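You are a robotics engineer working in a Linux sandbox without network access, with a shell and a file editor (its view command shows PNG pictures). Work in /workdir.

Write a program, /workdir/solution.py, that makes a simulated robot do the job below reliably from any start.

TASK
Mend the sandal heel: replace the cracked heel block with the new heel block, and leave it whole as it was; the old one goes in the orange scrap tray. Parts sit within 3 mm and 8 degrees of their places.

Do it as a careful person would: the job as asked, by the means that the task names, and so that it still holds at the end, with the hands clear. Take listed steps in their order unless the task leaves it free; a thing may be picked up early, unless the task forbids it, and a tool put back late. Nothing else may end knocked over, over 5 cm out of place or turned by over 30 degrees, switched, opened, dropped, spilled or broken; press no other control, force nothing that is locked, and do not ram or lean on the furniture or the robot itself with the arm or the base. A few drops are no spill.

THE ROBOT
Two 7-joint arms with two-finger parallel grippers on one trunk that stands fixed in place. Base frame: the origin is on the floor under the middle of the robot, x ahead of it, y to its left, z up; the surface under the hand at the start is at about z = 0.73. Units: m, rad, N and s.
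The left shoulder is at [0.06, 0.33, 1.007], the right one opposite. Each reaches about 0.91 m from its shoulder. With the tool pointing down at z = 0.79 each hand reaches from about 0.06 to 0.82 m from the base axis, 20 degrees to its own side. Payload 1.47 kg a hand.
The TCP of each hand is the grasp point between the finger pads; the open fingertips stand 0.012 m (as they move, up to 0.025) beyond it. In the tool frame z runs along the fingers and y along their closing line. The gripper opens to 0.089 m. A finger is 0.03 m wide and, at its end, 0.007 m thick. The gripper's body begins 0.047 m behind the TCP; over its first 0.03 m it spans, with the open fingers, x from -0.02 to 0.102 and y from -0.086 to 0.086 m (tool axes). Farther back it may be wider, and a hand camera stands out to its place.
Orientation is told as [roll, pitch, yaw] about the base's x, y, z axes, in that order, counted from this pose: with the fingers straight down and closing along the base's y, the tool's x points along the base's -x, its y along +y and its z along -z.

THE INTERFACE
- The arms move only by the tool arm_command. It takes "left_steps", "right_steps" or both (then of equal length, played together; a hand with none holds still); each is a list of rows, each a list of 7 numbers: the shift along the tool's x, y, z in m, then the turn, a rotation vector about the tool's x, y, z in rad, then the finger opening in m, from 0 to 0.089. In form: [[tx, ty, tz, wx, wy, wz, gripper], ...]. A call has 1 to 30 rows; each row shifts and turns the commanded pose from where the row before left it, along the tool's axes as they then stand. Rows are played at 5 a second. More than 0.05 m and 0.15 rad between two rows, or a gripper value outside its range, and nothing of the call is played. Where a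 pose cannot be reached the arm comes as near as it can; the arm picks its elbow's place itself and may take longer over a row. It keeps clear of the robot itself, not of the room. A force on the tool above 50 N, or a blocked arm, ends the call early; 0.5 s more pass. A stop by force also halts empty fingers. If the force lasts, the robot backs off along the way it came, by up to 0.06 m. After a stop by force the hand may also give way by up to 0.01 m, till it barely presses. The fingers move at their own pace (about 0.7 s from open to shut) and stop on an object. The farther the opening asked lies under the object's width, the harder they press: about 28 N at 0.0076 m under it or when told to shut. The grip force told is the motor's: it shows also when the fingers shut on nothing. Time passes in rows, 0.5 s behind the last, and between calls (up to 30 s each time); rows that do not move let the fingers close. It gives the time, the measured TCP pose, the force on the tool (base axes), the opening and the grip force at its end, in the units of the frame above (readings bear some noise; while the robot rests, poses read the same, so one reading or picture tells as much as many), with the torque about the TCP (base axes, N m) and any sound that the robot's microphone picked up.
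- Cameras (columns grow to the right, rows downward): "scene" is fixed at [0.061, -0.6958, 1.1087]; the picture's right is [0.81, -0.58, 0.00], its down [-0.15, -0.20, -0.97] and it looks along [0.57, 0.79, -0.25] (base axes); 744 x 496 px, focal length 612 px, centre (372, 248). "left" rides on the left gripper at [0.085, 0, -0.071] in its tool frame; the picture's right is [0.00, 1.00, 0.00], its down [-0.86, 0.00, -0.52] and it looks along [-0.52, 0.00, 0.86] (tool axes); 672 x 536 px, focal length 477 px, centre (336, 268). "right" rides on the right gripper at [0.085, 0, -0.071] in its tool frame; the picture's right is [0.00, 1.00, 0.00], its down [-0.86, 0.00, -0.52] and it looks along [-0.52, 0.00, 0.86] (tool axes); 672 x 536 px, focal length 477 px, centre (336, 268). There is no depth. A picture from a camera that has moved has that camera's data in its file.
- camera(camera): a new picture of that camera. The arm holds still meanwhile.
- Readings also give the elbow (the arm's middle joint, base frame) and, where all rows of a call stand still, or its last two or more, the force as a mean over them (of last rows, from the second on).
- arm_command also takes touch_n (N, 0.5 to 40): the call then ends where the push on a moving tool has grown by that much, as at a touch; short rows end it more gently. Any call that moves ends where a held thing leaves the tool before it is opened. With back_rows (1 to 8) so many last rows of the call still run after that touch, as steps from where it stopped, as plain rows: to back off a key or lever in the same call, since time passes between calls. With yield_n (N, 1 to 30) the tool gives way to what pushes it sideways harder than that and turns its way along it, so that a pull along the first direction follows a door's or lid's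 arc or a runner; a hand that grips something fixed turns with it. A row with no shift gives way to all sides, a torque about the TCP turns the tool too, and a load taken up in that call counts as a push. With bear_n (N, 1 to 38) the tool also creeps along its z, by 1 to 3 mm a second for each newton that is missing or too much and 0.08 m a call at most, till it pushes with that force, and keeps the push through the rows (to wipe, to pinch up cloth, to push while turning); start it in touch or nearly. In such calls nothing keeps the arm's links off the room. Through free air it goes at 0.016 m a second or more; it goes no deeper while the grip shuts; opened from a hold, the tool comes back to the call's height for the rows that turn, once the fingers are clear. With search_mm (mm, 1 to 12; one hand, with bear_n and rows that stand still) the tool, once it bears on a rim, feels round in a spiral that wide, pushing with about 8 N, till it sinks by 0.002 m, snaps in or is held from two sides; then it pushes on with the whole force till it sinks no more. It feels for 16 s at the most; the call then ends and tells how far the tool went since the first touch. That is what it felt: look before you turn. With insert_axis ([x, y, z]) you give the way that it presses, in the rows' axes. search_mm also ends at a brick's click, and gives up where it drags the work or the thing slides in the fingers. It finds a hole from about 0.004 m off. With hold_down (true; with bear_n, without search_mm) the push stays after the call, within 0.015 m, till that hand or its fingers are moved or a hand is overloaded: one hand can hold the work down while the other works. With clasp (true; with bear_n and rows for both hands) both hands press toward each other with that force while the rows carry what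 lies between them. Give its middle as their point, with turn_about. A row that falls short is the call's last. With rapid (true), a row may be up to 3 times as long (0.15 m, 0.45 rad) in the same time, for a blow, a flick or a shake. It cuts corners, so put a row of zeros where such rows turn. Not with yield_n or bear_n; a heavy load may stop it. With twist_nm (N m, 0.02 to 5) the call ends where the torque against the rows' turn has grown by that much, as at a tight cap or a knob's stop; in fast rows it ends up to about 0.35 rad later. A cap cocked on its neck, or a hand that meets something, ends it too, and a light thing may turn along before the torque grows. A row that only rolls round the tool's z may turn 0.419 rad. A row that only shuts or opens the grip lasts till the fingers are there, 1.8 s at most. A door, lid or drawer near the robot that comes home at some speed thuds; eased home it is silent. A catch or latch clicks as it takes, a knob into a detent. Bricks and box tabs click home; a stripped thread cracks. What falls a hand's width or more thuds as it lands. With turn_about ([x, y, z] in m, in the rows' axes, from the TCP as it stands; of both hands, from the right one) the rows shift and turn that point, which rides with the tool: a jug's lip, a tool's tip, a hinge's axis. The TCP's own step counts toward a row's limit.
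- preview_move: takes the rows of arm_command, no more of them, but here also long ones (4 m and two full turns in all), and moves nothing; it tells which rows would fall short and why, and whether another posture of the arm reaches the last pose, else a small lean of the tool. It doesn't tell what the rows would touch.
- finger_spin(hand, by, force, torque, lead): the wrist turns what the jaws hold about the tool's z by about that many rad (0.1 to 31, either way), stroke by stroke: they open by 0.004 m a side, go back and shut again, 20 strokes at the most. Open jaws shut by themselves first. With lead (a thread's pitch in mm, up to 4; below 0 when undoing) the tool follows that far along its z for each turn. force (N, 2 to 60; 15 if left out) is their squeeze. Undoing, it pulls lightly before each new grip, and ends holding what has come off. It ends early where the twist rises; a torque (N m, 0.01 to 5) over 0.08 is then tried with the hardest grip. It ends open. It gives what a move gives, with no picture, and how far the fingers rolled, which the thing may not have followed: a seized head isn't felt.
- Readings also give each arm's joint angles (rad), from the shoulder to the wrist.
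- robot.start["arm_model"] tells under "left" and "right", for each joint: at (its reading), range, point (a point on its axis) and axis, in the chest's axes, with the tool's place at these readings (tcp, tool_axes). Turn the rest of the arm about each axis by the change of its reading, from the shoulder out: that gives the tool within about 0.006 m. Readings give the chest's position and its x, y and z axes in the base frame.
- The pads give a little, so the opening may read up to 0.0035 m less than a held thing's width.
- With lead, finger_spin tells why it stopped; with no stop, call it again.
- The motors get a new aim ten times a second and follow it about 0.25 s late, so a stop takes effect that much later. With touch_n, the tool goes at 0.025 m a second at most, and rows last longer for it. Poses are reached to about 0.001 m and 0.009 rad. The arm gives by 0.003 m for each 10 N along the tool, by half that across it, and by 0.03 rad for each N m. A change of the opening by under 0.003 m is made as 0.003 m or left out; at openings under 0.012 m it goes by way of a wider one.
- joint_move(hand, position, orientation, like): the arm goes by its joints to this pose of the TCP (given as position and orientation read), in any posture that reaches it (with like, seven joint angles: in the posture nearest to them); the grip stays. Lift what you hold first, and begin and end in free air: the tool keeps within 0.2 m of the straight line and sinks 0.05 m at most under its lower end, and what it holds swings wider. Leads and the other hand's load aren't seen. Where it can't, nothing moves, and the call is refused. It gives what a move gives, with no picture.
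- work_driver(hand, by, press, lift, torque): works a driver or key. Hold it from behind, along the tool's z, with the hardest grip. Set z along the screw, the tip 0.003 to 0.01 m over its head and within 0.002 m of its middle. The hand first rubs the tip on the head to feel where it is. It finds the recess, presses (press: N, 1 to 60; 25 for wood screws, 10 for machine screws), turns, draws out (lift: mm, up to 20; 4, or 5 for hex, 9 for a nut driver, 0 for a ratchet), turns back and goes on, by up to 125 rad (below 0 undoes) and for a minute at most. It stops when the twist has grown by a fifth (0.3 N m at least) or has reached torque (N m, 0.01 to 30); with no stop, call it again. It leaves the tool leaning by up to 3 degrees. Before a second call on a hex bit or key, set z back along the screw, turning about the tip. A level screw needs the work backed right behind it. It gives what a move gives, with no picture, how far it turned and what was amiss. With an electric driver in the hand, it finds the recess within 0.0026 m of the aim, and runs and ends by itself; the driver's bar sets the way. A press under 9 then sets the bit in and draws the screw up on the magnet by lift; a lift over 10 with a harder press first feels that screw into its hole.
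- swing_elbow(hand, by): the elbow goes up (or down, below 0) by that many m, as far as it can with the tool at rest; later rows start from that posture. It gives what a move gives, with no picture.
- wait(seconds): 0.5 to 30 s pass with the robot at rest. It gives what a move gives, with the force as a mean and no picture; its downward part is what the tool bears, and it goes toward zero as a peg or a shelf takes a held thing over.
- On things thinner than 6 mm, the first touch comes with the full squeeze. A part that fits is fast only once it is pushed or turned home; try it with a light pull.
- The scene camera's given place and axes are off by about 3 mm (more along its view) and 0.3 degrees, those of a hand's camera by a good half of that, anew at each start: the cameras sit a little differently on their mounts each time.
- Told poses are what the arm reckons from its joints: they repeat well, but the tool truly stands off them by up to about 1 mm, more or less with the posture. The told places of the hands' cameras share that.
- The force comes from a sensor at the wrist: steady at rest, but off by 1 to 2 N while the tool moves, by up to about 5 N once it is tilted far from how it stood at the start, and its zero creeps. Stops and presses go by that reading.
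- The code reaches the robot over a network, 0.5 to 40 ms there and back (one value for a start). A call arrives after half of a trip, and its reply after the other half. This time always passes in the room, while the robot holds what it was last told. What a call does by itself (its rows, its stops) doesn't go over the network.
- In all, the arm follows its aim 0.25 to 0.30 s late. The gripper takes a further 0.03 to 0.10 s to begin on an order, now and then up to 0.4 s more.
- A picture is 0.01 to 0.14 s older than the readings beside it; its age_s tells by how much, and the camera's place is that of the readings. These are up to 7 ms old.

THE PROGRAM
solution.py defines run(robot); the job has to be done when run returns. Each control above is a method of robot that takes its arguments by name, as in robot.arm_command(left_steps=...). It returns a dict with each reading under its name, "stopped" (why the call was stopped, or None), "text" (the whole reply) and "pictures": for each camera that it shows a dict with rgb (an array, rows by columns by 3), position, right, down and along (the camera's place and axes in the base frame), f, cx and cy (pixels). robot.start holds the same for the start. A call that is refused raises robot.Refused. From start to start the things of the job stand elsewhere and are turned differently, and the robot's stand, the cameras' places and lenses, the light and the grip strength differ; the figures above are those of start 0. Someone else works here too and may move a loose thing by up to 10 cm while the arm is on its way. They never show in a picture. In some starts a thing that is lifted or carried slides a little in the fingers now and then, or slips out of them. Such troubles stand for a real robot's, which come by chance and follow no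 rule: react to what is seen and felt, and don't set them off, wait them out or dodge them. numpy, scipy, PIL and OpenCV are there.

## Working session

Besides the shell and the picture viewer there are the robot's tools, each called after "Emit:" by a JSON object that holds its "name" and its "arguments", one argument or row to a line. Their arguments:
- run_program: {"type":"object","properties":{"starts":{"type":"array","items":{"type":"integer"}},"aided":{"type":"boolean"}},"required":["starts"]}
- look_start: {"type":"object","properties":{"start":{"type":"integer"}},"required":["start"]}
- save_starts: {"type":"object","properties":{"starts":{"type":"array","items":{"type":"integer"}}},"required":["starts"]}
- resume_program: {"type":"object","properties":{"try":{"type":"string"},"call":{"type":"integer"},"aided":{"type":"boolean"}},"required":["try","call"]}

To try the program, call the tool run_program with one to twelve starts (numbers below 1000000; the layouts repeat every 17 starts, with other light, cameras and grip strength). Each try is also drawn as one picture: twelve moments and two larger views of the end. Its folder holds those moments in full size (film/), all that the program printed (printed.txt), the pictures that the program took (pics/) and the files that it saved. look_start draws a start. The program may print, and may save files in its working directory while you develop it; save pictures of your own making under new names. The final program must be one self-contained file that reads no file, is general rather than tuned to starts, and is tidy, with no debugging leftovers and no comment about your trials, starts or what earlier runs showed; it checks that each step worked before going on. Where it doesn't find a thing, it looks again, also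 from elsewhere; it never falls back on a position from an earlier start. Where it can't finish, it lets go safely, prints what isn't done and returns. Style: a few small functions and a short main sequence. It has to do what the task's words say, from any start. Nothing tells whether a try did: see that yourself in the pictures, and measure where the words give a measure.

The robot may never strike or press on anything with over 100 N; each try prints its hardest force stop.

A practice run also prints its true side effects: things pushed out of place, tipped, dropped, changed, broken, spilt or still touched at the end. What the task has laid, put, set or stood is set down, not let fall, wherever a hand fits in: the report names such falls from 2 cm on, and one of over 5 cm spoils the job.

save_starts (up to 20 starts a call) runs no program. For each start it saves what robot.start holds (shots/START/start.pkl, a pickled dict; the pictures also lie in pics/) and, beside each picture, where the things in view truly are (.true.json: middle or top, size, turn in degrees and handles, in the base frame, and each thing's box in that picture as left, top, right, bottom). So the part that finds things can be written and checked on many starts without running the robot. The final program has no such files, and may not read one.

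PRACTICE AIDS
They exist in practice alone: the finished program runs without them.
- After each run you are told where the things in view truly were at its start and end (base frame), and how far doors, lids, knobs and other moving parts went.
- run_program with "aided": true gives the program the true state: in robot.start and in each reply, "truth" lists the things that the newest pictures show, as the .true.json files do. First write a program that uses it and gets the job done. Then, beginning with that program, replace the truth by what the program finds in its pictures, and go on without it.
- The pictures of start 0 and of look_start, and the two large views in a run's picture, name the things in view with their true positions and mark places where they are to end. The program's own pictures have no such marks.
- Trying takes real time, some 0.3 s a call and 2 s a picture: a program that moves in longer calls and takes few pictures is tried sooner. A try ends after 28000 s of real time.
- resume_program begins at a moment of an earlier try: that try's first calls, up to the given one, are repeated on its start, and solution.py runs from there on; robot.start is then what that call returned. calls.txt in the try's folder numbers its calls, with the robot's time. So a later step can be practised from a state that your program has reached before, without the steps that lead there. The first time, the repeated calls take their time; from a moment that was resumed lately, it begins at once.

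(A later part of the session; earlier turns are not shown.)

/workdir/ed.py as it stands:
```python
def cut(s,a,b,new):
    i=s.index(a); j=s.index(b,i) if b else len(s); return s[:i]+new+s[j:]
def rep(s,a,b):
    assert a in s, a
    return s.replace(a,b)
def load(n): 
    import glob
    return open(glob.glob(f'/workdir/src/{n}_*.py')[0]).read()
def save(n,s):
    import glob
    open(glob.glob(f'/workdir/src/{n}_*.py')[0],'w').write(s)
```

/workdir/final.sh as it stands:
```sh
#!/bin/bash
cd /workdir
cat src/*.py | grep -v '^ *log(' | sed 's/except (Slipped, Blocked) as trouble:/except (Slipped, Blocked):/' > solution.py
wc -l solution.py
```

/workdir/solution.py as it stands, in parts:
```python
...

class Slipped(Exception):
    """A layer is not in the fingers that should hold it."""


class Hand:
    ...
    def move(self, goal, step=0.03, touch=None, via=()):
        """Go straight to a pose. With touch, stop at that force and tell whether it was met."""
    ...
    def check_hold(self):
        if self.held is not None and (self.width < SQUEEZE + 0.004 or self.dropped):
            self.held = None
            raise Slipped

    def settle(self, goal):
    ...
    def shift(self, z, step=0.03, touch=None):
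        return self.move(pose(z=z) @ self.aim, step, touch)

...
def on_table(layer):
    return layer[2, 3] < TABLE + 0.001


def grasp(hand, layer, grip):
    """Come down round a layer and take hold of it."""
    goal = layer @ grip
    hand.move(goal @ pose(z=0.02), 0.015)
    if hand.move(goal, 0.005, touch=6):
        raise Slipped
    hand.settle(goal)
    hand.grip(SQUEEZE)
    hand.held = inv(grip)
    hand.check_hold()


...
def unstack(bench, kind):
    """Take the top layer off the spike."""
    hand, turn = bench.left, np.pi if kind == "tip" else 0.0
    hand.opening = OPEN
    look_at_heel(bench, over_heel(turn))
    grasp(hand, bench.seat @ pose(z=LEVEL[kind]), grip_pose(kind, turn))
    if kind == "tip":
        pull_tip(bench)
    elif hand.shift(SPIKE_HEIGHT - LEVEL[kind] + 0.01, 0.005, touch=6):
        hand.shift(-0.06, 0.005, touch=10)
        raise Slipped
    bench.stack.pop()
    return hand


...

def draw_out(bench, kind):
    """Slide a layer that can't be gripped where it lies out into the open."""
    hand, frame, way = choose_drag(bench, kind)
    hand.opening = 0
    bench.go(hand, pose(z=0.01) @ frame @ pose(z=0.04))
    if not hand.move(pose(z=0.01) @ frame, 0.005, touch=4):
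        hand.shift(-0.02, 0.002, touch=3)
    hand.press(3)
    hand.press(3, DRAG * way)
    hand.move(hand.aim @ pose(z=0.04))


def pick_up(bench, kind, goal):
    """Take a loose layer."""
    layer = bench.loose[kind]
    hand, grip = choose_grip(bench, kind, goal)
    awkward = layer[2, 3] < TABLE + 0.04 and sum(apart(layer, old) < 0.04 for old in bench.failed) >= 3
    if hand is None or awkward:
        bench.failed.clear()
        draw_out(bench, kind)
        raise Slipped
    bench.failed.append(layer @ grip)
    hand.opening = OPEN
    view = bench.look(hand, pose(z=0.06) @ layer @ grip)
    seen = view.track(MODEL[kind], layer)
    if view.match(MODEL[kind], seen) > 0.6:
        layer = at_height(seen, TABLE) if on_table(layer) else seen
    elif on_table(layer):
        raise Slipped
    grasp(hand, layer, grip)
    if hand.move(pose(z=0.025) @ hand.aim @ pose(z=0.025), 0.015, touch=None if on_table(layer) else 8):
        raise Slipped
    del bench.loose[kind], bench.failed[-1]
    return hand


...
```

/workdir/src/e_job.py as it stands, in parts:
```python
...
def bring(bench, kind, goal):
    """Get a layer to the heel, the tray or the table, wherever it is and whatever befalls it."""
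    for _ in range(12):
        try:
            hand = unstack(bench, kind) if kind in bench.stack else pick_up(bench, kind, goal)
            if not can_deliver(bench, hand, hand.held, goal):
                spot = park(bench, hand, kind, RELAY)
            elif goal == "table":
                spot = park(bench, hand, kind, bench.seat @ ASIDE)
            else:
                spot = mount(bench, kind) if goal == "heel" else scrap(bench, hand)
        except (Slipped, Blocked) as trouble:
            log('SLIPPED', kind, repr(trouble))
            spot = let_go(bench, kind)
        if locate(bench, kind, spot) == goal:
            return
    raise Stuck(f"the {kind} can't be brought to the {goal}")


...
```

View /workdir/o_chk33.png

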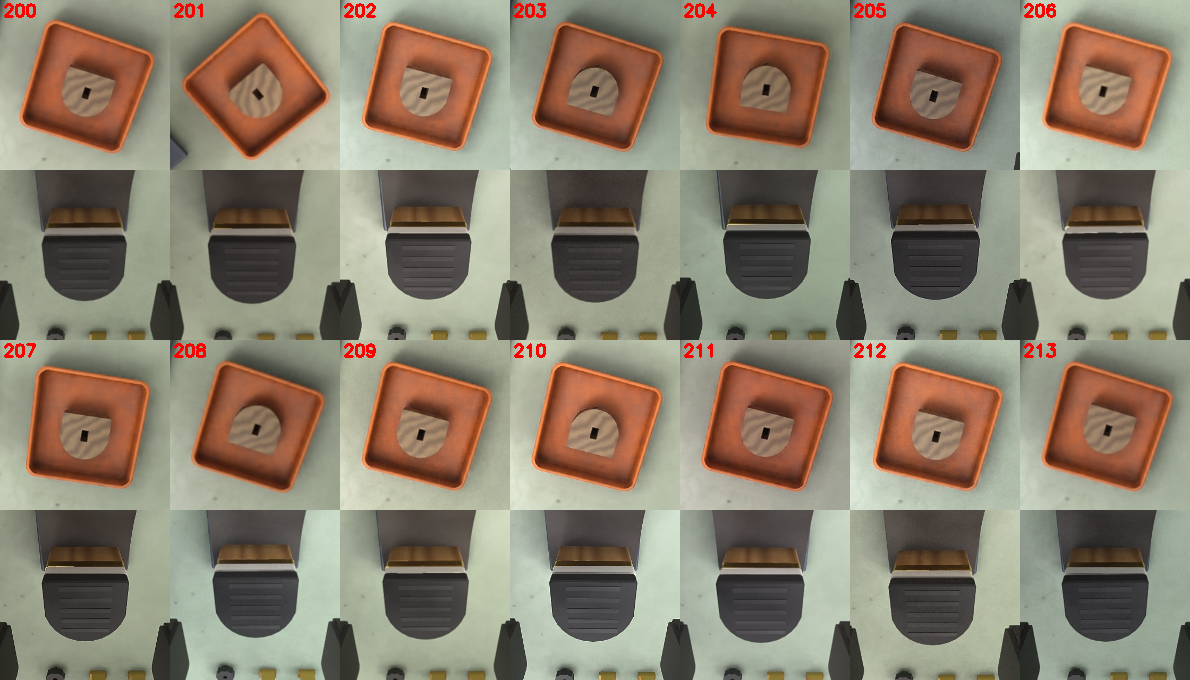

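```bash
cd /workdir && python3 - <<'E'
from ed import *
s=load('c')
s=rep(s,'''class Slipped(Exception):
    """A layer is not in the fingers that should hold it."""''','''class Setback(Exception):
    """A layer has to be found and taken afresh."""''')
s=rep(s,'            raise Slipped\n','            raise Setback("it slipped out of the fingers" if self.dropped else "the fingers are empty")\n')
save('c',s)
s=load('e')
s=rep(s,'''    if hand.move(goal, 0.005, touch=6):
        raise Slipped
''','''    if hand.move(goal, 0.005, touch=6):
        raise Setback("the fingers met something on their way round it")
''')
s=rep(s,'''        hand.shift(-0.06, 0.005, touch=10)
        raise Slipped
''','''        hand.shift(-0.06, 0.005, touch=10)
        raise Setback("it binds on the spike")
''')
s=rep(s,'''        draw_out(bench, kind)
        raise Slipped
''','''        draw_out(bench, kind)
        raise Setback("it had to be slid into the open")
''')
s=rep(s,'''    elif on_table(layer):
        raise Slipped
''','''    elif on_table(layer):
        raise Setback("it no longer lies where it was")
''')
s=rep(s,'''touch=None if on_table(layer) else 8):
        raise Slipped
''','''touch=None if on_table(layer) else 8):
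        raise Setback("it is caught on something")
''')
s=rep(s,'''            log('SLIPPED', kind, repr(trouble))
''','''            log('SLIPPED', kind, repr(trouble))
            print(f"Looking for the {kind} again: {trouble}.")
''')
s=s.replace('Slipped','Setback')
save('e',s)
E
sed -i 's/Slipped/Setback/g' exp_*.py; sed -i "s/ | sed 's.*' > / > /" final.sh; cat final.sh; grep -n Slipped src/*.py; ./final.sh; awk 'length>120' solution.py; python3 -c "import solution"; sed -n '/^def bring/,$p' solution.py
```

```text
#!/bin/bash
cd /workdir
cat src/*.py | grep -v '^ *log(' > solution.py
wc -l solution.py
1110 solution.py
def bring(bench, kind, goal):
    """Get a layer to the heel, the tray or the table, wherever it is and whatever befalls it."""
    for _ in range(12):
        try:
            hand = unstack(bench, kind) if kind in bench.stack else pick_up(bench, kind, goal)
            if not can_deliver(bench, hand, hand.held, goal):
                spot = park(bench, hand, kind, RELAY)
            elif goal == "table":
                spot = park(bench, hand, kind, bench.seat @ ASIDE)
            else:
                spot = mount(bench, kind) if goal == "heel" else scrap(bench, hand)
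        except (Setback, Blocked) as trouble:
            print(f"Looking for the {kind} again: {trouble}.")
            spot = let_go(bench, kind)
        if locate(bench, kind, spot) == goal:
            return
    raise Stuck(f"the {kind} can't be brought to the {goal}")


def let_go(bench, kind):
    """Empty the hands after a mishap; gives the spot where the layer was laid, if one still held it."""
    for hand in bench.hands:
        if hand.held is not None and kind not in bench.stack:
            with contextlib.suppress(Setback):
                return park(bench, hand, kind, RELAY)
    bench.busy.grip(OPEN)
    return None


def press_tip_home(bench):
    """Press on the tip ever harder until it snaps, then feel that the heel is as low as it was."""
    hand = bench.left
    touch_tip(bench)
    for force in (14, 20, 26, 32, 38, 42, 46):
        if "snap" in hand.heard:
            break
        if force <= MOST_BEARING:
            hand.press(force)
        else:
            hand.play([pose(z=-0.0004)] * 3)
    hand.ease_off()
    hand.shift(0.015, 0.01)
    proud = touch_tip(bench) - bench.heel_top
    if proud > (0.001 if "snap" in hand.heard else 0.0004):
        raise Stuck("the tip doesn't snap home")


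def run(robot):
    bench = Bench(robot)
    to_do = [("tip", "table"), ("lift", "table"), ("trim", "table"), ("old block", "tray"),
             ("new block", "heel"), ("trim", "heel"), ("lift", "heel"), ("tip", "heel")]
    try:
        survey(bench)
        calibrate(bench)
        while to_do:
            bring(bench, *to_do[0])
            del to_do[0]
        press_tip_home(bench)
    except (Stuck, robot.Refused) as trouble:
        undone = [f"{kind} to the {goal}" for kind, goal in to_do] + ["tip pressed home"]
        print(f"Stopped: {trouble}. Not done: {', '.join(undone)}.")
        with contextlib.suppress(Stuck, robot.Refused):
            let_go(bench, to_do[0][0] if to_do else "tip")
    for hand in bench.hands:
        with contextlib.suppress(Stuck, Setback, robot.Refused):
            hand.retire()
```

Emit:
{"name": "run_program", "arguments": {
  "starts": [214,215,216,217,218,219,220,221,222,223,224,225]
}}

```text
start 214: the program ran to its end; ended at 377 s after 251 calls; force stops 0; side effects: none; picture: runs/034_start214/film.png
truly, at the start (base frame, m): new heel block middle [0.483, 0.226, 0.743], turned 138.0 degrees; heel trim middle [0.66, 0.082, 0.848], turned -90.0 degrees; heel lift middle [0.66, 0.082, 0.856], turned -90.0 degrees; heel tip middle [0.66, 0.082, 0.865], turned -90.0 degrees; cracked heel block middle [0.66, 0.082, 0.831], turned -90.0 degrees; orange scrap tray top [0.62, -0.245, 0.734], turned -90.0 degrees; scrap tray middle [0.62, -0.245, 0.745], turned -90.0 degrees; lasted sandal middle [0.66, -0.008, 0.804], turned -90.0 degrees; heeling cradle middle [0.66, -0.005, 0.777], turned -90.0 degrees; letter i slug middle [0.58, 0.305, 0.742], turned -90.0 degrees
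truly, at the end (base frame, m): new heel block middle [0.66, 0.083, 0.831], turned -90.0 degrees; heel trim middle [0.66, 0.083, 0.848], turned -90.0 degrees; heel lift middle [0.66, 0.083, 0.856], turned -90.0 degrees; heel tip middle [0.66, 0.083, 0.865], turned -90.0 degrees; cracked heel block middle [0.616, -0.242, 0.747], turned 0.0 degrees; figure seven slug middle [0.58, 0.355, 0.742], turned -90.0 degrees; keeper plate middle [0.575, 0.497, 0.734], turned -90.0 degrees; letter i slug middle [0.58, 0.305, 0.742], turned -90.0 degrees; letter r slug middle [0.64, 0.355, 0.742], turned -90.0 degrees; letter l slug middle [0.64, 0.305, 0.742], turned -90.0 degrees; scrap tray middle [0.62, -0.245, 0.745], turned -90.0 degrees; type holder middle [0.721, 0.497, 0.753], turned -90.0 degrees; thumb nut middle [0.705, 0.36, 0.738], turned 180.0 degrees; thumb nut middle [0.705, 0.3, 0.738], turned 180.0 degrees

start 215: the program ran to its end; ended at 532 s after 346 calls; force stops 0; side effects: none; picture: runs/034_start215/film.png
truly, at the start (base frame, m): new heel block middle [0.467, 0.077, 0.743], turned -134.0 degrees; heel trim middle [0.61, 0.132, 0.848], turned -90.0 degrees; heel lift middle [0.61, 0.132, 0.856], turned -90.0 degrees; heel tip middle [0.61, 0.132, 0.865], turned -90.0 degrees; cracked heel block middle [0.61, 0.132, 0.831], turned -90.0 degrees; orange scrap tray top [0.57, -0.195, 0.734], turned -90.0 degrees; lasted sandal middle [0.61, 0.042, 0.804], turned -90.0 degrees; letter i slug middle [0.53, 0.355, 0.742], turned -90.0 degrees; figure seven slug middle [0.53, 0.405, 0.742], turned -90.0 degrees; letter l slug middle [0.59, 0.355, 0.742], turned -90.0 degrees; scrap tray middle [0.57, -0.195, 0.745],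 turned -90.0 degrees; letter r slug middle [0.59, 0.405, 0.742], turned -90.0 degrees; thumb nut middle [0.655, 0.35, 0.738], turned 180.0 degrees; heeling cradle middle [0.61, 0.045, 0.777], turned -90.0 degrees
truly, at the end (base frame, m): new heel block middle [0.611, 0.133, 0.831], turned -90.0 degrees; heel trim middle [0.61, 0.132, 0.848], turned -90.0 degrees; heel lift middle [0.611, 0.132, 0.856], turned -90.0 degrees; heel tip middle [0.61, 0.133, 0.865], turned -89.0 degrees; cracked heel block middle [0.569, -0.195, 0.747], turned 0.0 degrees; orange scrap tray top [0.57, -0.195, 0.734], turned -90.0 degrees; figure seven slug middle [0.53, 0.405, 0.742], turned -90.0 degrees; letter i slug middle [0.53, 0.355, 0.742], turned -90.0 degrees; keeper plate middle [0.525, 0.547, 0.734], turned -90.0 degrees; letter r slug middle [0.59, 0.405, 0.742], turned -90.0 degrees; letter l slug middle [0.59, 0.355, 0.742], turned -90.0 degrees; thumb nut middle [0.655, 0.41, 0.738], turned 180.0 degrees; type holder middle [0.671, 0.547, 0.753], turned -90.0 degrees; thumb nut middle [0.655, 0.35, 0.738], turned 180.0 degrees; scrap tray middle [0.57, -0.195, 0.745], turned -90.0 degrees
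Looking for the old block again: it slipped out of the fingers.
Looking for the new block again: it slipped out of the fingers.

start 216: the program ran to its end; ended at 454 s after 308 calls; force stops 0; side effects: none; picture: runs/034_start216/film.png
truly, at the start (base frame, m): new heel block middle [0.475, 0.172, 0.743], turned 63.0 degrees; heel trim middle [0.66, 0.182, 0.848], turned -90.0 degrees; heel lift middle [0.66, 0.182, 0.856], turned -90.0 degrees; heel tip middle [0.66, 0.182, 0.865], turned -90.0 degrees; cracked heel block middle [0.66, 0.182, 0.831], turned -90.0 degrees; orange scrap tray top [0.62, -0.145, 0.734], turned -90.0 degrees; letter i slug middle [0.58, 0.405, 0.742], turned -90.0 degrees; figure seven slug middle [0.58, 0.455, 0.742], turned -90.0 degrees; letter l slug middle [0.64, 0.405, 0.742], turned -90.0 degrees; letter r slug middle [0.64, 0.455, 0.742], turned -90.0 degrees; thumb nut middle [0.705, 0.4, 0.738], turned 180.0 degrees; thumb nut middle [0.705, 0.46, 0.738], turned 180.0 degrees; keeper plate middle [0.575, 0.597, 0.734], turned -90.0 degrees; lasted sandal middle [0.66, 0.092, 0.804], turned -90.0 degrees; scrap tray middle [0.62, -0.145, 0.745], turned -90.0 degrees; type holder middle [0.721, 0.597, 0.753], turned -90.0 degrees
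truly, at the end (base frame, m): new heel block middle [0.66, 0.183, 0.831], turned -90.0 degrees; heel trim middle [0.66, 0.183, 0.848], turned -90.0 degrees; heel lift middle [0.66, 0.182, 0.856], turned -90.0 degrees; heel tip middle [0.66, 0.183, 0.865], turned -89.0 degrees; cracked heel block middle [0.621, -0.143, 0.747], turned 0.0 degrees; orange scrap tray top [0.62, -0.145, 0.734], turned -90.0 degrees; letter i slug middle [0.58, 0.405, 0.742], turned -90.0 degrees; figure seven slug middle [0.58, 0.455, 0.742], turned -90.0 degrees; letter l slug middle [0.64, 0.405, 0.742], turned -90.0 degrees; letter r slug middle [0.64, 0.455, 0.742], turned -90.0 degrees; keeper plate middle [0.575, 0.597, 0.734], turned -90.0 degrees; thumb nut middle [0.705, 0.4, 0.738], turned 180.0 degrees; thumb nut middle [0.705, 0.46, 0.738], turned 180.0 degrees; type holder middle [0.721, 0.597, 0.753], turned -90.0 degrees; scrap tray middle [0.62, -0.145, 0.745], turned -90.0 degrees
Looking for the new block again: the fingers are empty.
Looking for the new block again: it slipped out of the fingers.
Looking for the new block again: it slipped out of the fingers.

start 217: the program ran to its end; ended at 398 s after 272 calls; force stops 0; side effects: none; picture: runs/034_start217/film.png
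truly, at the start (base frame, m): new heel block middle [0.486, 0.187, 0.743], turned 141.0 degrees; heel trim middle [0.66, 0.183, 0.848], turned -90.0 degrees; heel lift middle [0.66, 0.183, 0.856], turned -90.0 degrees; heel tip middle [0.66, 0.183, 0.865], turned -90.0 degrees; cracked heel block middle [0.66, 0.182, 0.831], turned -90.0 degrees; orange scrap tray top [0.62, -0.145, 0.734], turned -90.0 degrees; lasted sandal middle [0.66, 0.092, 0.804], turned -90.0 degrees; letter i slug middle [0.58, 0.405, 0.742], turned -90.0 degrees
truly, at the end (base frame, m): new heel block middle [0.661, 0.183, 0.831], turned -90.0 degrees; heel trim middle [0.661, 0.183, 0.848], turned -90.0 degrees; heel lift middle [0.66, 0.183, 0.856], turned -90.0 degrees; heel tip middle [0.661, 0.183, 0.865], turned -89.0 degrees; cracked heel block middle [0.62, -0.147, 0.747], turned 0.0 degrees; letter i slug middle [0.58, 0.405, 0.742], turned -90.0 degrees; figure seven slug middle [0.58, 0.455, 0.742], turned -90.0 degrees; letter l slug middle [0.64, 0.405, 0.742], turned -90.0 degrees; letter r slug middle [0.64, 0.455, 0.742], turned -90.0 degrees; keeper plate middle [0.575, 0.597, 0.734], turned -90.0 degrees; thumb nut middle [0.705, 0.4, 0.738], turned -180.0 degrees; thumb nut middle [0.705, 0.46, 0.738], turned -180.0 degrees; type holder middle [0.721, 0.597, 0.753], turned -90.0 degrees; scrap tray middle [0.62, -0.145, 0.745], turned -90.0 degrees
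Looking for the trim again: the fingers are empty.

start 218: the program ran to its end; ended at 331 s after 226 calls; force stops 0; side effects: none; picture: runs/034_start218/film.png
truly, at the start (base frame, m): new heel block middle [0.497, 0.208, 0.743], turned -99.0 degrees; heel trim middle [0.61, 0.232, 0.848], turned -90.0 degrees; heel lift middle [0.61, 0.232, 0.856], turned -90.0 degrees; heel tip middle [0.61, 0.232, 0.865], turned -90.0 degrees; cracked heel block middle [0.61, 0.232, 0.831], turned -90.0 degrees; orange scrap tray top [0.57, -0.095, 0.734], turned -90.0 degrees
truly, at the end (base frame, m): new heel block middle [0.61, 0.232, 0.831], turned -90.0 degrees; heel trim middle [0.61, 0.233, 0.848], turned -90.0 degrees; heel lift middle [0.61, 0.232, 0.856], turned -90.0 degrees; heel tip middle [0.61, 0.233, 0.865], turned -90.0 degrees; cracked heel block middle [0.564, -0.095, 0.747], turned 0.0 degrees; orange scrap tray top [0.57, -0.095, 0.734], turned -90.0 degrees; letter i slug middle [0.53, 0.455, 0.742], turned -90.0 degrees; figure seven slug middle [0.53, 0.505, 0.742], turned -90.0 degrees; letter l slug middle [0.59, 0.455, 0.742], turned -90.0 degrees; letter r slug middle [0.59, 0.505, 0.742], turned -90.0 degrees; thumb nut middle [0.655, 0.45, 0.738], turned 180.0 degrees; keeper plate middle [0.525, 0.647, 0.734], turned -90.0 degrees; thumb nut middle [0.655, 0.51, 0.738], turned 180.0 degrees; lasted sandal middle [0.611, 0.143, 0.804], turned -90.0 degrees; type holder middle [0.671, 0.647, 0.753], turned -90.0 degrees; heeling cradle middle [0.61, 0.145, 0.777], turned -90.0 degrees

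start 219: the program ran to its end; ended at 373 s after 258 calls; force stops 0; side effects: none; picture: runs/034_start219/film.png
truly, at the start (base frame, m): new heel block middle [0.592, 0.22, 0.743], turned -90.0 degrees; heel trim middle [0.61, 0.133, 0.848], turned -90.0 degrees; heel lift middle [0.61, 0.133, 0.856], turned -90.0 degrees; heel tip middle [0.61, 0.133, 0.865], turned -90.0 degrees; cracked heel block middle [0.61, 0.132, 0.831], turned -90.0 degrees; orange scrap tray top [0.57, -0.195, 0.734], turned -90.0 degrees; lasted sandal middle [0.61, 0.042, 0.804], turned -90.0 degrees; scrap tray middle [0.57, -0.195, 0.745], turned -90.0 degrees; heeling cradle middle [0.61, 0.045, 0.777], turned -90.0 degrees; letter i slug middle [0.53, 0.355, 0.742], turned -90.0 degrees; figure seven slug middle [0.53, 0.405, 0.742], turned -90.0 degrees
truly, at the end (base frame, m): new heel block middle [0.611, 0.133, 0.831], turned -90.0 degrees; heel trim middle [0.611, 0.133, 0.848], turned -90.0 degrees; heel lift middle [0.61, 0.133, 0.856], turned -90.0 degrees; heel tip middle [0.61, 0.133, 0.865], turned -89.0 degrees; cracked heel block middle [0.566, -0.192, 0.747], turned 0.0 degrees; figure seven slug middle [0.53, 0.405, 0.742], turned -90.0 degrees; letter i slug middle [0.53, 0.355, 0.742], turned -90.0 degrees; keeper plate middle [0.525, 0.547, 0.734], turned -90.0 degrees; letter r slug middle [0.59, 0.405, 0.742], turned -90.0 degrees; letter l slug middle [0.59, 0.355, 0.742], turned -90.0 degrees; thumb nut middle [0.655, 0.41, 0.738], turned -180.0 degrees; type holder middle [0.671, 0.547, 0.753], turned -90.0 degrees; thumb nut middle [0.655, 0.35, 0.738], turned -180.0 degrees; scrap tray middle [0.57, -0.195, 0.745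], turned -90.0 degrees

start 220: the program ran to its end; ended at 391 s after 266 calls; force stops 0; side effects: none; picture: runs/034_start220/film.png
truly, at the start (base frame, m): new heel block middle [0.651, 0.316, 0.743], turned -62.0 degrees; heel trim middle [0.71, 0.182, 0.848], turned -90.0 degrees; heel lift middle [0.71, 0.182, 0.856], turned -90.0 degrees; heel tip middle [0.71, 0.182, 0.865], turned -90.0 degrees; cracked heel block middle [0.71, 0.182, 0.831], turned -90.0 degrees; orange scrap tray top [0.67, -0.145, 0.734], turned -90.0 degrees
truly, at the end (base frame, m): new heel block middle [0.71, 0.182, 0.831], turned -90.0 degrees; heel trim middle [0.711, 0.182, 0.848], turned -90.0 degrees; heel lift middle [0.71, 0.182, 0.856], turned -90.0 degrees; heel tip middle [0.71, 0.183, 0.865], turned -89.0 degrees; cracked heel block middle [0.667, -0.147, 0.747], turned 0.0 degrees; orange scrap tray top [0.67, -0.145, 0.734], turned -90.0 degrees; letter i slug middle [0.63, 0.405, 0.742], turned -90.0 degrees; figure seven slug middle [0.63, 0.455, 0.742], turned -90.0 degrees; letter l slug middle [0.69, 0.405, 0.742], turned -90.0 degrees; letter r slug middle [0.69, 0.455, 0.742], turned -90.0 degrees; keeper plate middle [0.625, 0.597, 0.734], turned -90.0 degrees; thumb nut middle [0.755, 0.4, 0.738], turned 180.0 degrees; thumb nut middle [0.755, 0.46, 0.738], turned 180.0 degrees
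Looking for the tip again: the fingers met something on their way round it.

start 221: the program ran to its end; ended at 398 s after 274 calls; force stops 0; side effects: none; picture: runs/034_start221/film.png
truly, at the start (base frame, m): new heel block middle [0.738, -0.175, 0.743], turned -158.0 degrees; heel trim middle [0.61, 0.082, 0.848], turned -90.0 degrees; heel lift middle [0.61, 0.082, 0.856], turned -90.0 degrees; heel tip middle [0.61, 0.082, 0.865], turned -90.0 degrees; cracked heel block middle [0.61, 0.082, 0.831], turned -90.0 degrees; orange scrap tray top [0.57, -0.245, 0.734], turned -90.0 degrees; scrap tray middle [0.57, -0.245, 0.745], turned -90.0 degrees; lasted sandal middle [0.61, -0.008, 0.804], turned -90.0 degrees; heeling cradle middle [0.61, -0.005, 0.777], turned -90.0 degrees
truly, at the end (base frame, m): new heel block middle [0.611, 0.082, 0.831], turned -90.0 degrees; heel trim middle [0.611, 0.083, 0.848], turned -90.0 degrees; heel lift middle [0.611, 0.083, 0.856], turned -90.0 degrees; heel tip middle [0.611, 0.083, 0.865], turned -89.0 degrees; cracked heel block middle [0.568, -0.243, 0.747], turned 0.0 degrees; orange scrap tray top [0.57, -0.245, 0.734], turned -90.0 degrees; figure seven slug middle [0.53, 0.355, 0.742], turned -90.0 degrees; keeper plate middle [0.525, 0.497, 0.734], turned -90.0 degrees; letter i slug middle [0.53, 0.305, 0.742], turned -90.0 degrees; letter r slug middle [0.59, 0.355, 0.742], turned -90.0 degrees; letter l slug middle [0.59, 0.305, 0.742], turned -90.0 degrees; type holder middle [0.671, 0.497, 0.753], turned -90.0 degrees; scrap tray middle [0.57, -0.245, 0.745], turned -90.0 degrees; thumb nut middle [0.655, 0.36, 0.738], turned 180.0 degrees; thumb nut middle [0.655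, 0.3, 0.738], turned 180.0 degrees

start 222: the program ran to its end; ended at 367 s after 255 calls; force stops 0; side effects: none; picture: runs/034_start222/film.png
truly, at the start (base frame, m): new heel block middle [0.596, 0.12, 0.743], turned 28.0 degrees; heel trim middle [0.71, 0.182, 0.848], turned -90.0 degrees; heel lift middle [0.71, 0.182, 0.856], turned -90.0 degrees; heel tip middle [0.71, 0.182, 0.865], turned -90.0 degrees; cracked heel block middle [0.71, 0.182, 0.831], turned -90.0 degrees; orange scrap tray top [0.67, -0.145, 0.734], turned -90.0 degrees; lasted sandal middle [0.71, 0.092, 0.804], turned -90.0 degrees; letter i slug middle [0.63, 0.405, 0.742], turned -90.0 degrees
truly, at the end (base frame, m): new heel block middle [0.71, 0.183, 0.831], turned -90.0 degrees; heel trim middle [0.71, 0.183, 0.848], turned -90.0 degrees; heel lift middle [0.71, 0.183, 0.856], turned -90.0 degrees; heel tip middle [0.71, 0.183, 0.865], turned -89.0 degrees; cracked heel block middle [0.666, -0.148, 0.747], turned 0.0 degrees; letter i slug middle [0.63, 0.405, 0.742], turned -90.0 degrees; figure seven slug middle [0.63, 0.455, 0.742], turned -90.0 degrees; letter l slug middle [0.69, 0.405, 0.742], turned -90.0 degrees; letter r slug middle [0.69, 0.455, 0.742], turned -90.0 degrees; keeper plate middle [0.625, 0.597, 0.734], turned -90.0 degrees; thumb nut middle [0.755, 0.4, 0.738], turned 180.0 degrees; thumb nut middle [0.755, 0.46, 0.738], turned 180.0 degrees

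start 223: the program ran to its end; ended at 368 s after 259 calls; force stops 0; side effects: none; picture: runs/034_start223/film.png
truly, at the start (base frame, m): new heel block middle [0.537, 0.259, 0.743], turned 115.0 degrees; heel trim middle [0.61, 0.132, 0.848], turned -90.0 degrees; heel lift middle [0.61, 0.132, 0.856], turned -90.0 degrees; heel tip middle [0.61, 0.132, 0.865], turned -90.0 degrees; cracked heel block middle [0.61, 0.132, 0.831], turned -90.0 degrees; orange scrap tray top [0.57, -0.195, 0.734], turned -90.0 degrees; letter i slug middle [0.53, 0.355, 0.742], turned -90.0 degrees; figure seven slug middle [0.53, 0.405, 0.742], turned -90.0 degrees; letter l slug middle [0.59, 0.355, 0.742], turned -90.0 degrees; lasted sandal middle [0.61, 0.042, 0.804], turned -90.0 degrees; letter r slug middle [0.59, 0.405, 0.742], turned -90.0 degrees; scrap tray middle [0.57, -0.195, 0.745], turned -90.0 degrees; thumb nut middle [0.655, 0.35, 0.738], turned 180.0 degrees; thumb nut middle [0.655, 0.41, 0.738], turned 180.0 degrees; heeling cradle middle [0.61, 0.045, 0.777], turned -90.0 degrees
truly, at the end (base frame, m): new heel block middle [0.611, 0.133, 0.831], turned -90.0 degrees; heel trim middle [0.611, 0.133, 0.848], turned -90.0 degrees; heel lift middle [0.61, 0.133, 0.856], turned -90.0 degrees; heel tip middle [0.61, 0.133, 0.865], turned -89.0 degrees; cracked heel block middle [0.561, -0.193, 0.747], turned 0.0 degrees; figure seven slug middle [0.53, 0.405, 0.742], turned -90.0 degrees; letter i slug middle [0.53, 0.355, 0.742], turned -90.0 degrees; keeper plate middle [0.525, 0.547, 0.734], turned -90.0 degrees; letter r slug middle [0.59, 0.405, 0.742], turned -90.0 degrees; letter l slug middle [0.59, 0.355, 0.742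], turned -90.0 degrees; thumb nut middle [0.655, 0.41, 0.738], turned 180.0 degrees; type holder middle [0.671, 0.547, 0.753], turned -90.0 degrees; thumb nut middle [0.655, 0.35, 0.738], turned 180.0 degrees; scrap tray middle [0.57, -0.195, 0.745], turned -90.0 degrees

start 224: the program ran to its end; ended at 370 s after 247 calls; force stops 0; side effects: none; picture: runs/034_start224/film.png
truly, at the start (base frame, m): new heel block middle [0.398, 0.127, 0.743], turned 169.0 degrees; heel trim middle [0.66, 0.082, 0.848], turned -90.0 degrees; heel lift middle [0.66, 0.082, 0.856], turned -90.0 degrees; heel tip middle [0.66, 0.082, 0.865], turned -90.0 degrees; cracked heel block middle [0.66, 0.082, 0.831], turned -90.0 degrees; orange scrap tray top [0.62, -0.245, 0.734], turned -90.0 degrees; letter i slug middle [0.58, 0.305, 0.742], turned -90.0 degrees; figure seven slug middle [0.58, 0.355, 0.742], turned -90.0 degrees; letter l slug middle [0.64, 0.305, 0.742], turned -90.0 degrees; lasted sandal middle [0.66, -0.008, 0.804], turned -90.0 degrees; letter r slug middle [0.64, 0.355, 0.742], turned -90.0 degrees
truly, at the end (base frame, m): new heel block middle [0.66, 0.082, 0.831], turned -90.0 degrees; heel trim middle [0.66, 0.082, 0.848], turned -90.0 degrees; heel lift middle [0.66, 0.082, 0.856], turned -90.0 degrees; heel tip middle [0.66, 0.083, 0.865], turned -90.0 degrees; cracked heel block middle [0.614, -0.251, 0.747], turned 0.0 degrees; figure seven slug middle [0.58, 0.355, 0.742], turned -90.0 degrees; keeper plate middle [0.575, 0.497, 0.734], turned -90.0 degrees; letter i slug middle [0.58, 0.305, 0.742], turned -90.0 degrees; letter r slug middle [0.64, 0.355, 0.742], turned -90.0 degrees; letter l slug middle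 [0.64, 0.305, 0.742], turned -90.0 degrees; scrap tray middle [0.62, -0.245, 0.745], turned -90.0 degrees; type holder middle [0.721, 0.497, 0.753], turned -90.0 degrees; thumb nut middle [0.705, 0.36, 0.738], turned 180.0 degrees; thumb nut middle [0.705, 0.3, 0.738], turned 180.0 degrees

start 225: the program ran to its end; ended at 383 s after 256 calls; force stops 0; side effects: none; picture: runs/034_start225/film.png
truly, at the start (base frame, m): new heel block middle [0.532, 0.118, 0.743], turned -65.0 degrees; heel trim middle [0.66, 0.182, 0.848], turned -90.0 degrees; heel lift middle [0.66, 0.182, 0.856], turned -90.0 degrees; heel tip middle [0.66, 0.182, 0.865], turned -90.0 degrees; cracked heel block middle [0.66, 0.182, 0.831], turned -90.0 degrees; orange scrap tray top [0.62, -0.145, 0.734], turned -90.0 degrees; scrap tray middle [0.62, -0.145, 0.745], turned -90.0 degrees; lasted sandal middle [0.66, 0.092, 0.804], turned -90.0 degrees
truly, at the end (base frame, m): new heel block middle [0.66, 0.183, 0.831], turned -90.0 degrees; heel trim middle [0.66, 0.183, 0.848], turned -90.0 degrees; heel lift middle [0.661, 0.183, 0.856], turned -90.0 degrees; heel tip middle [0.66, 0.183, 0.865], turned -89.0 degrees; cracked heel block middle [0.611, -0.147, 0.747], turned 0.0 degrees; orange scrap tray top [0.62, -0.145, 0.734], turned -90.0 degrees; letter i slug middle [0.58, 0.405, 0.742], turned -90.0 degrees; figure seven slug middle [0.58, 0.455, 0.742], turned -90.0 degrees; letter l slug middle [0.64, 0.405, 0.742], turned -90.0 degrees; letter r slug middle [0.64, 0.455, 0.742], turned -90.0 degrees; keeper plate middle [0.575, 0.597, 0.734], turned -90.0 degrees; thumb nut middle [0.705, 0.4, 0.738], turned 180.0 degrees; thumb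 nut middle [0.705, 0.46, 0.738], turned 180.0 degrees; type holder middle [0.721, 0.597, 0.753], turned -90.0 degrees; scrap tray middle [0.62, -0.145, 0.745], turned -90.0 degrees
Looking for the old block again: it slipped out of the fingers.
```

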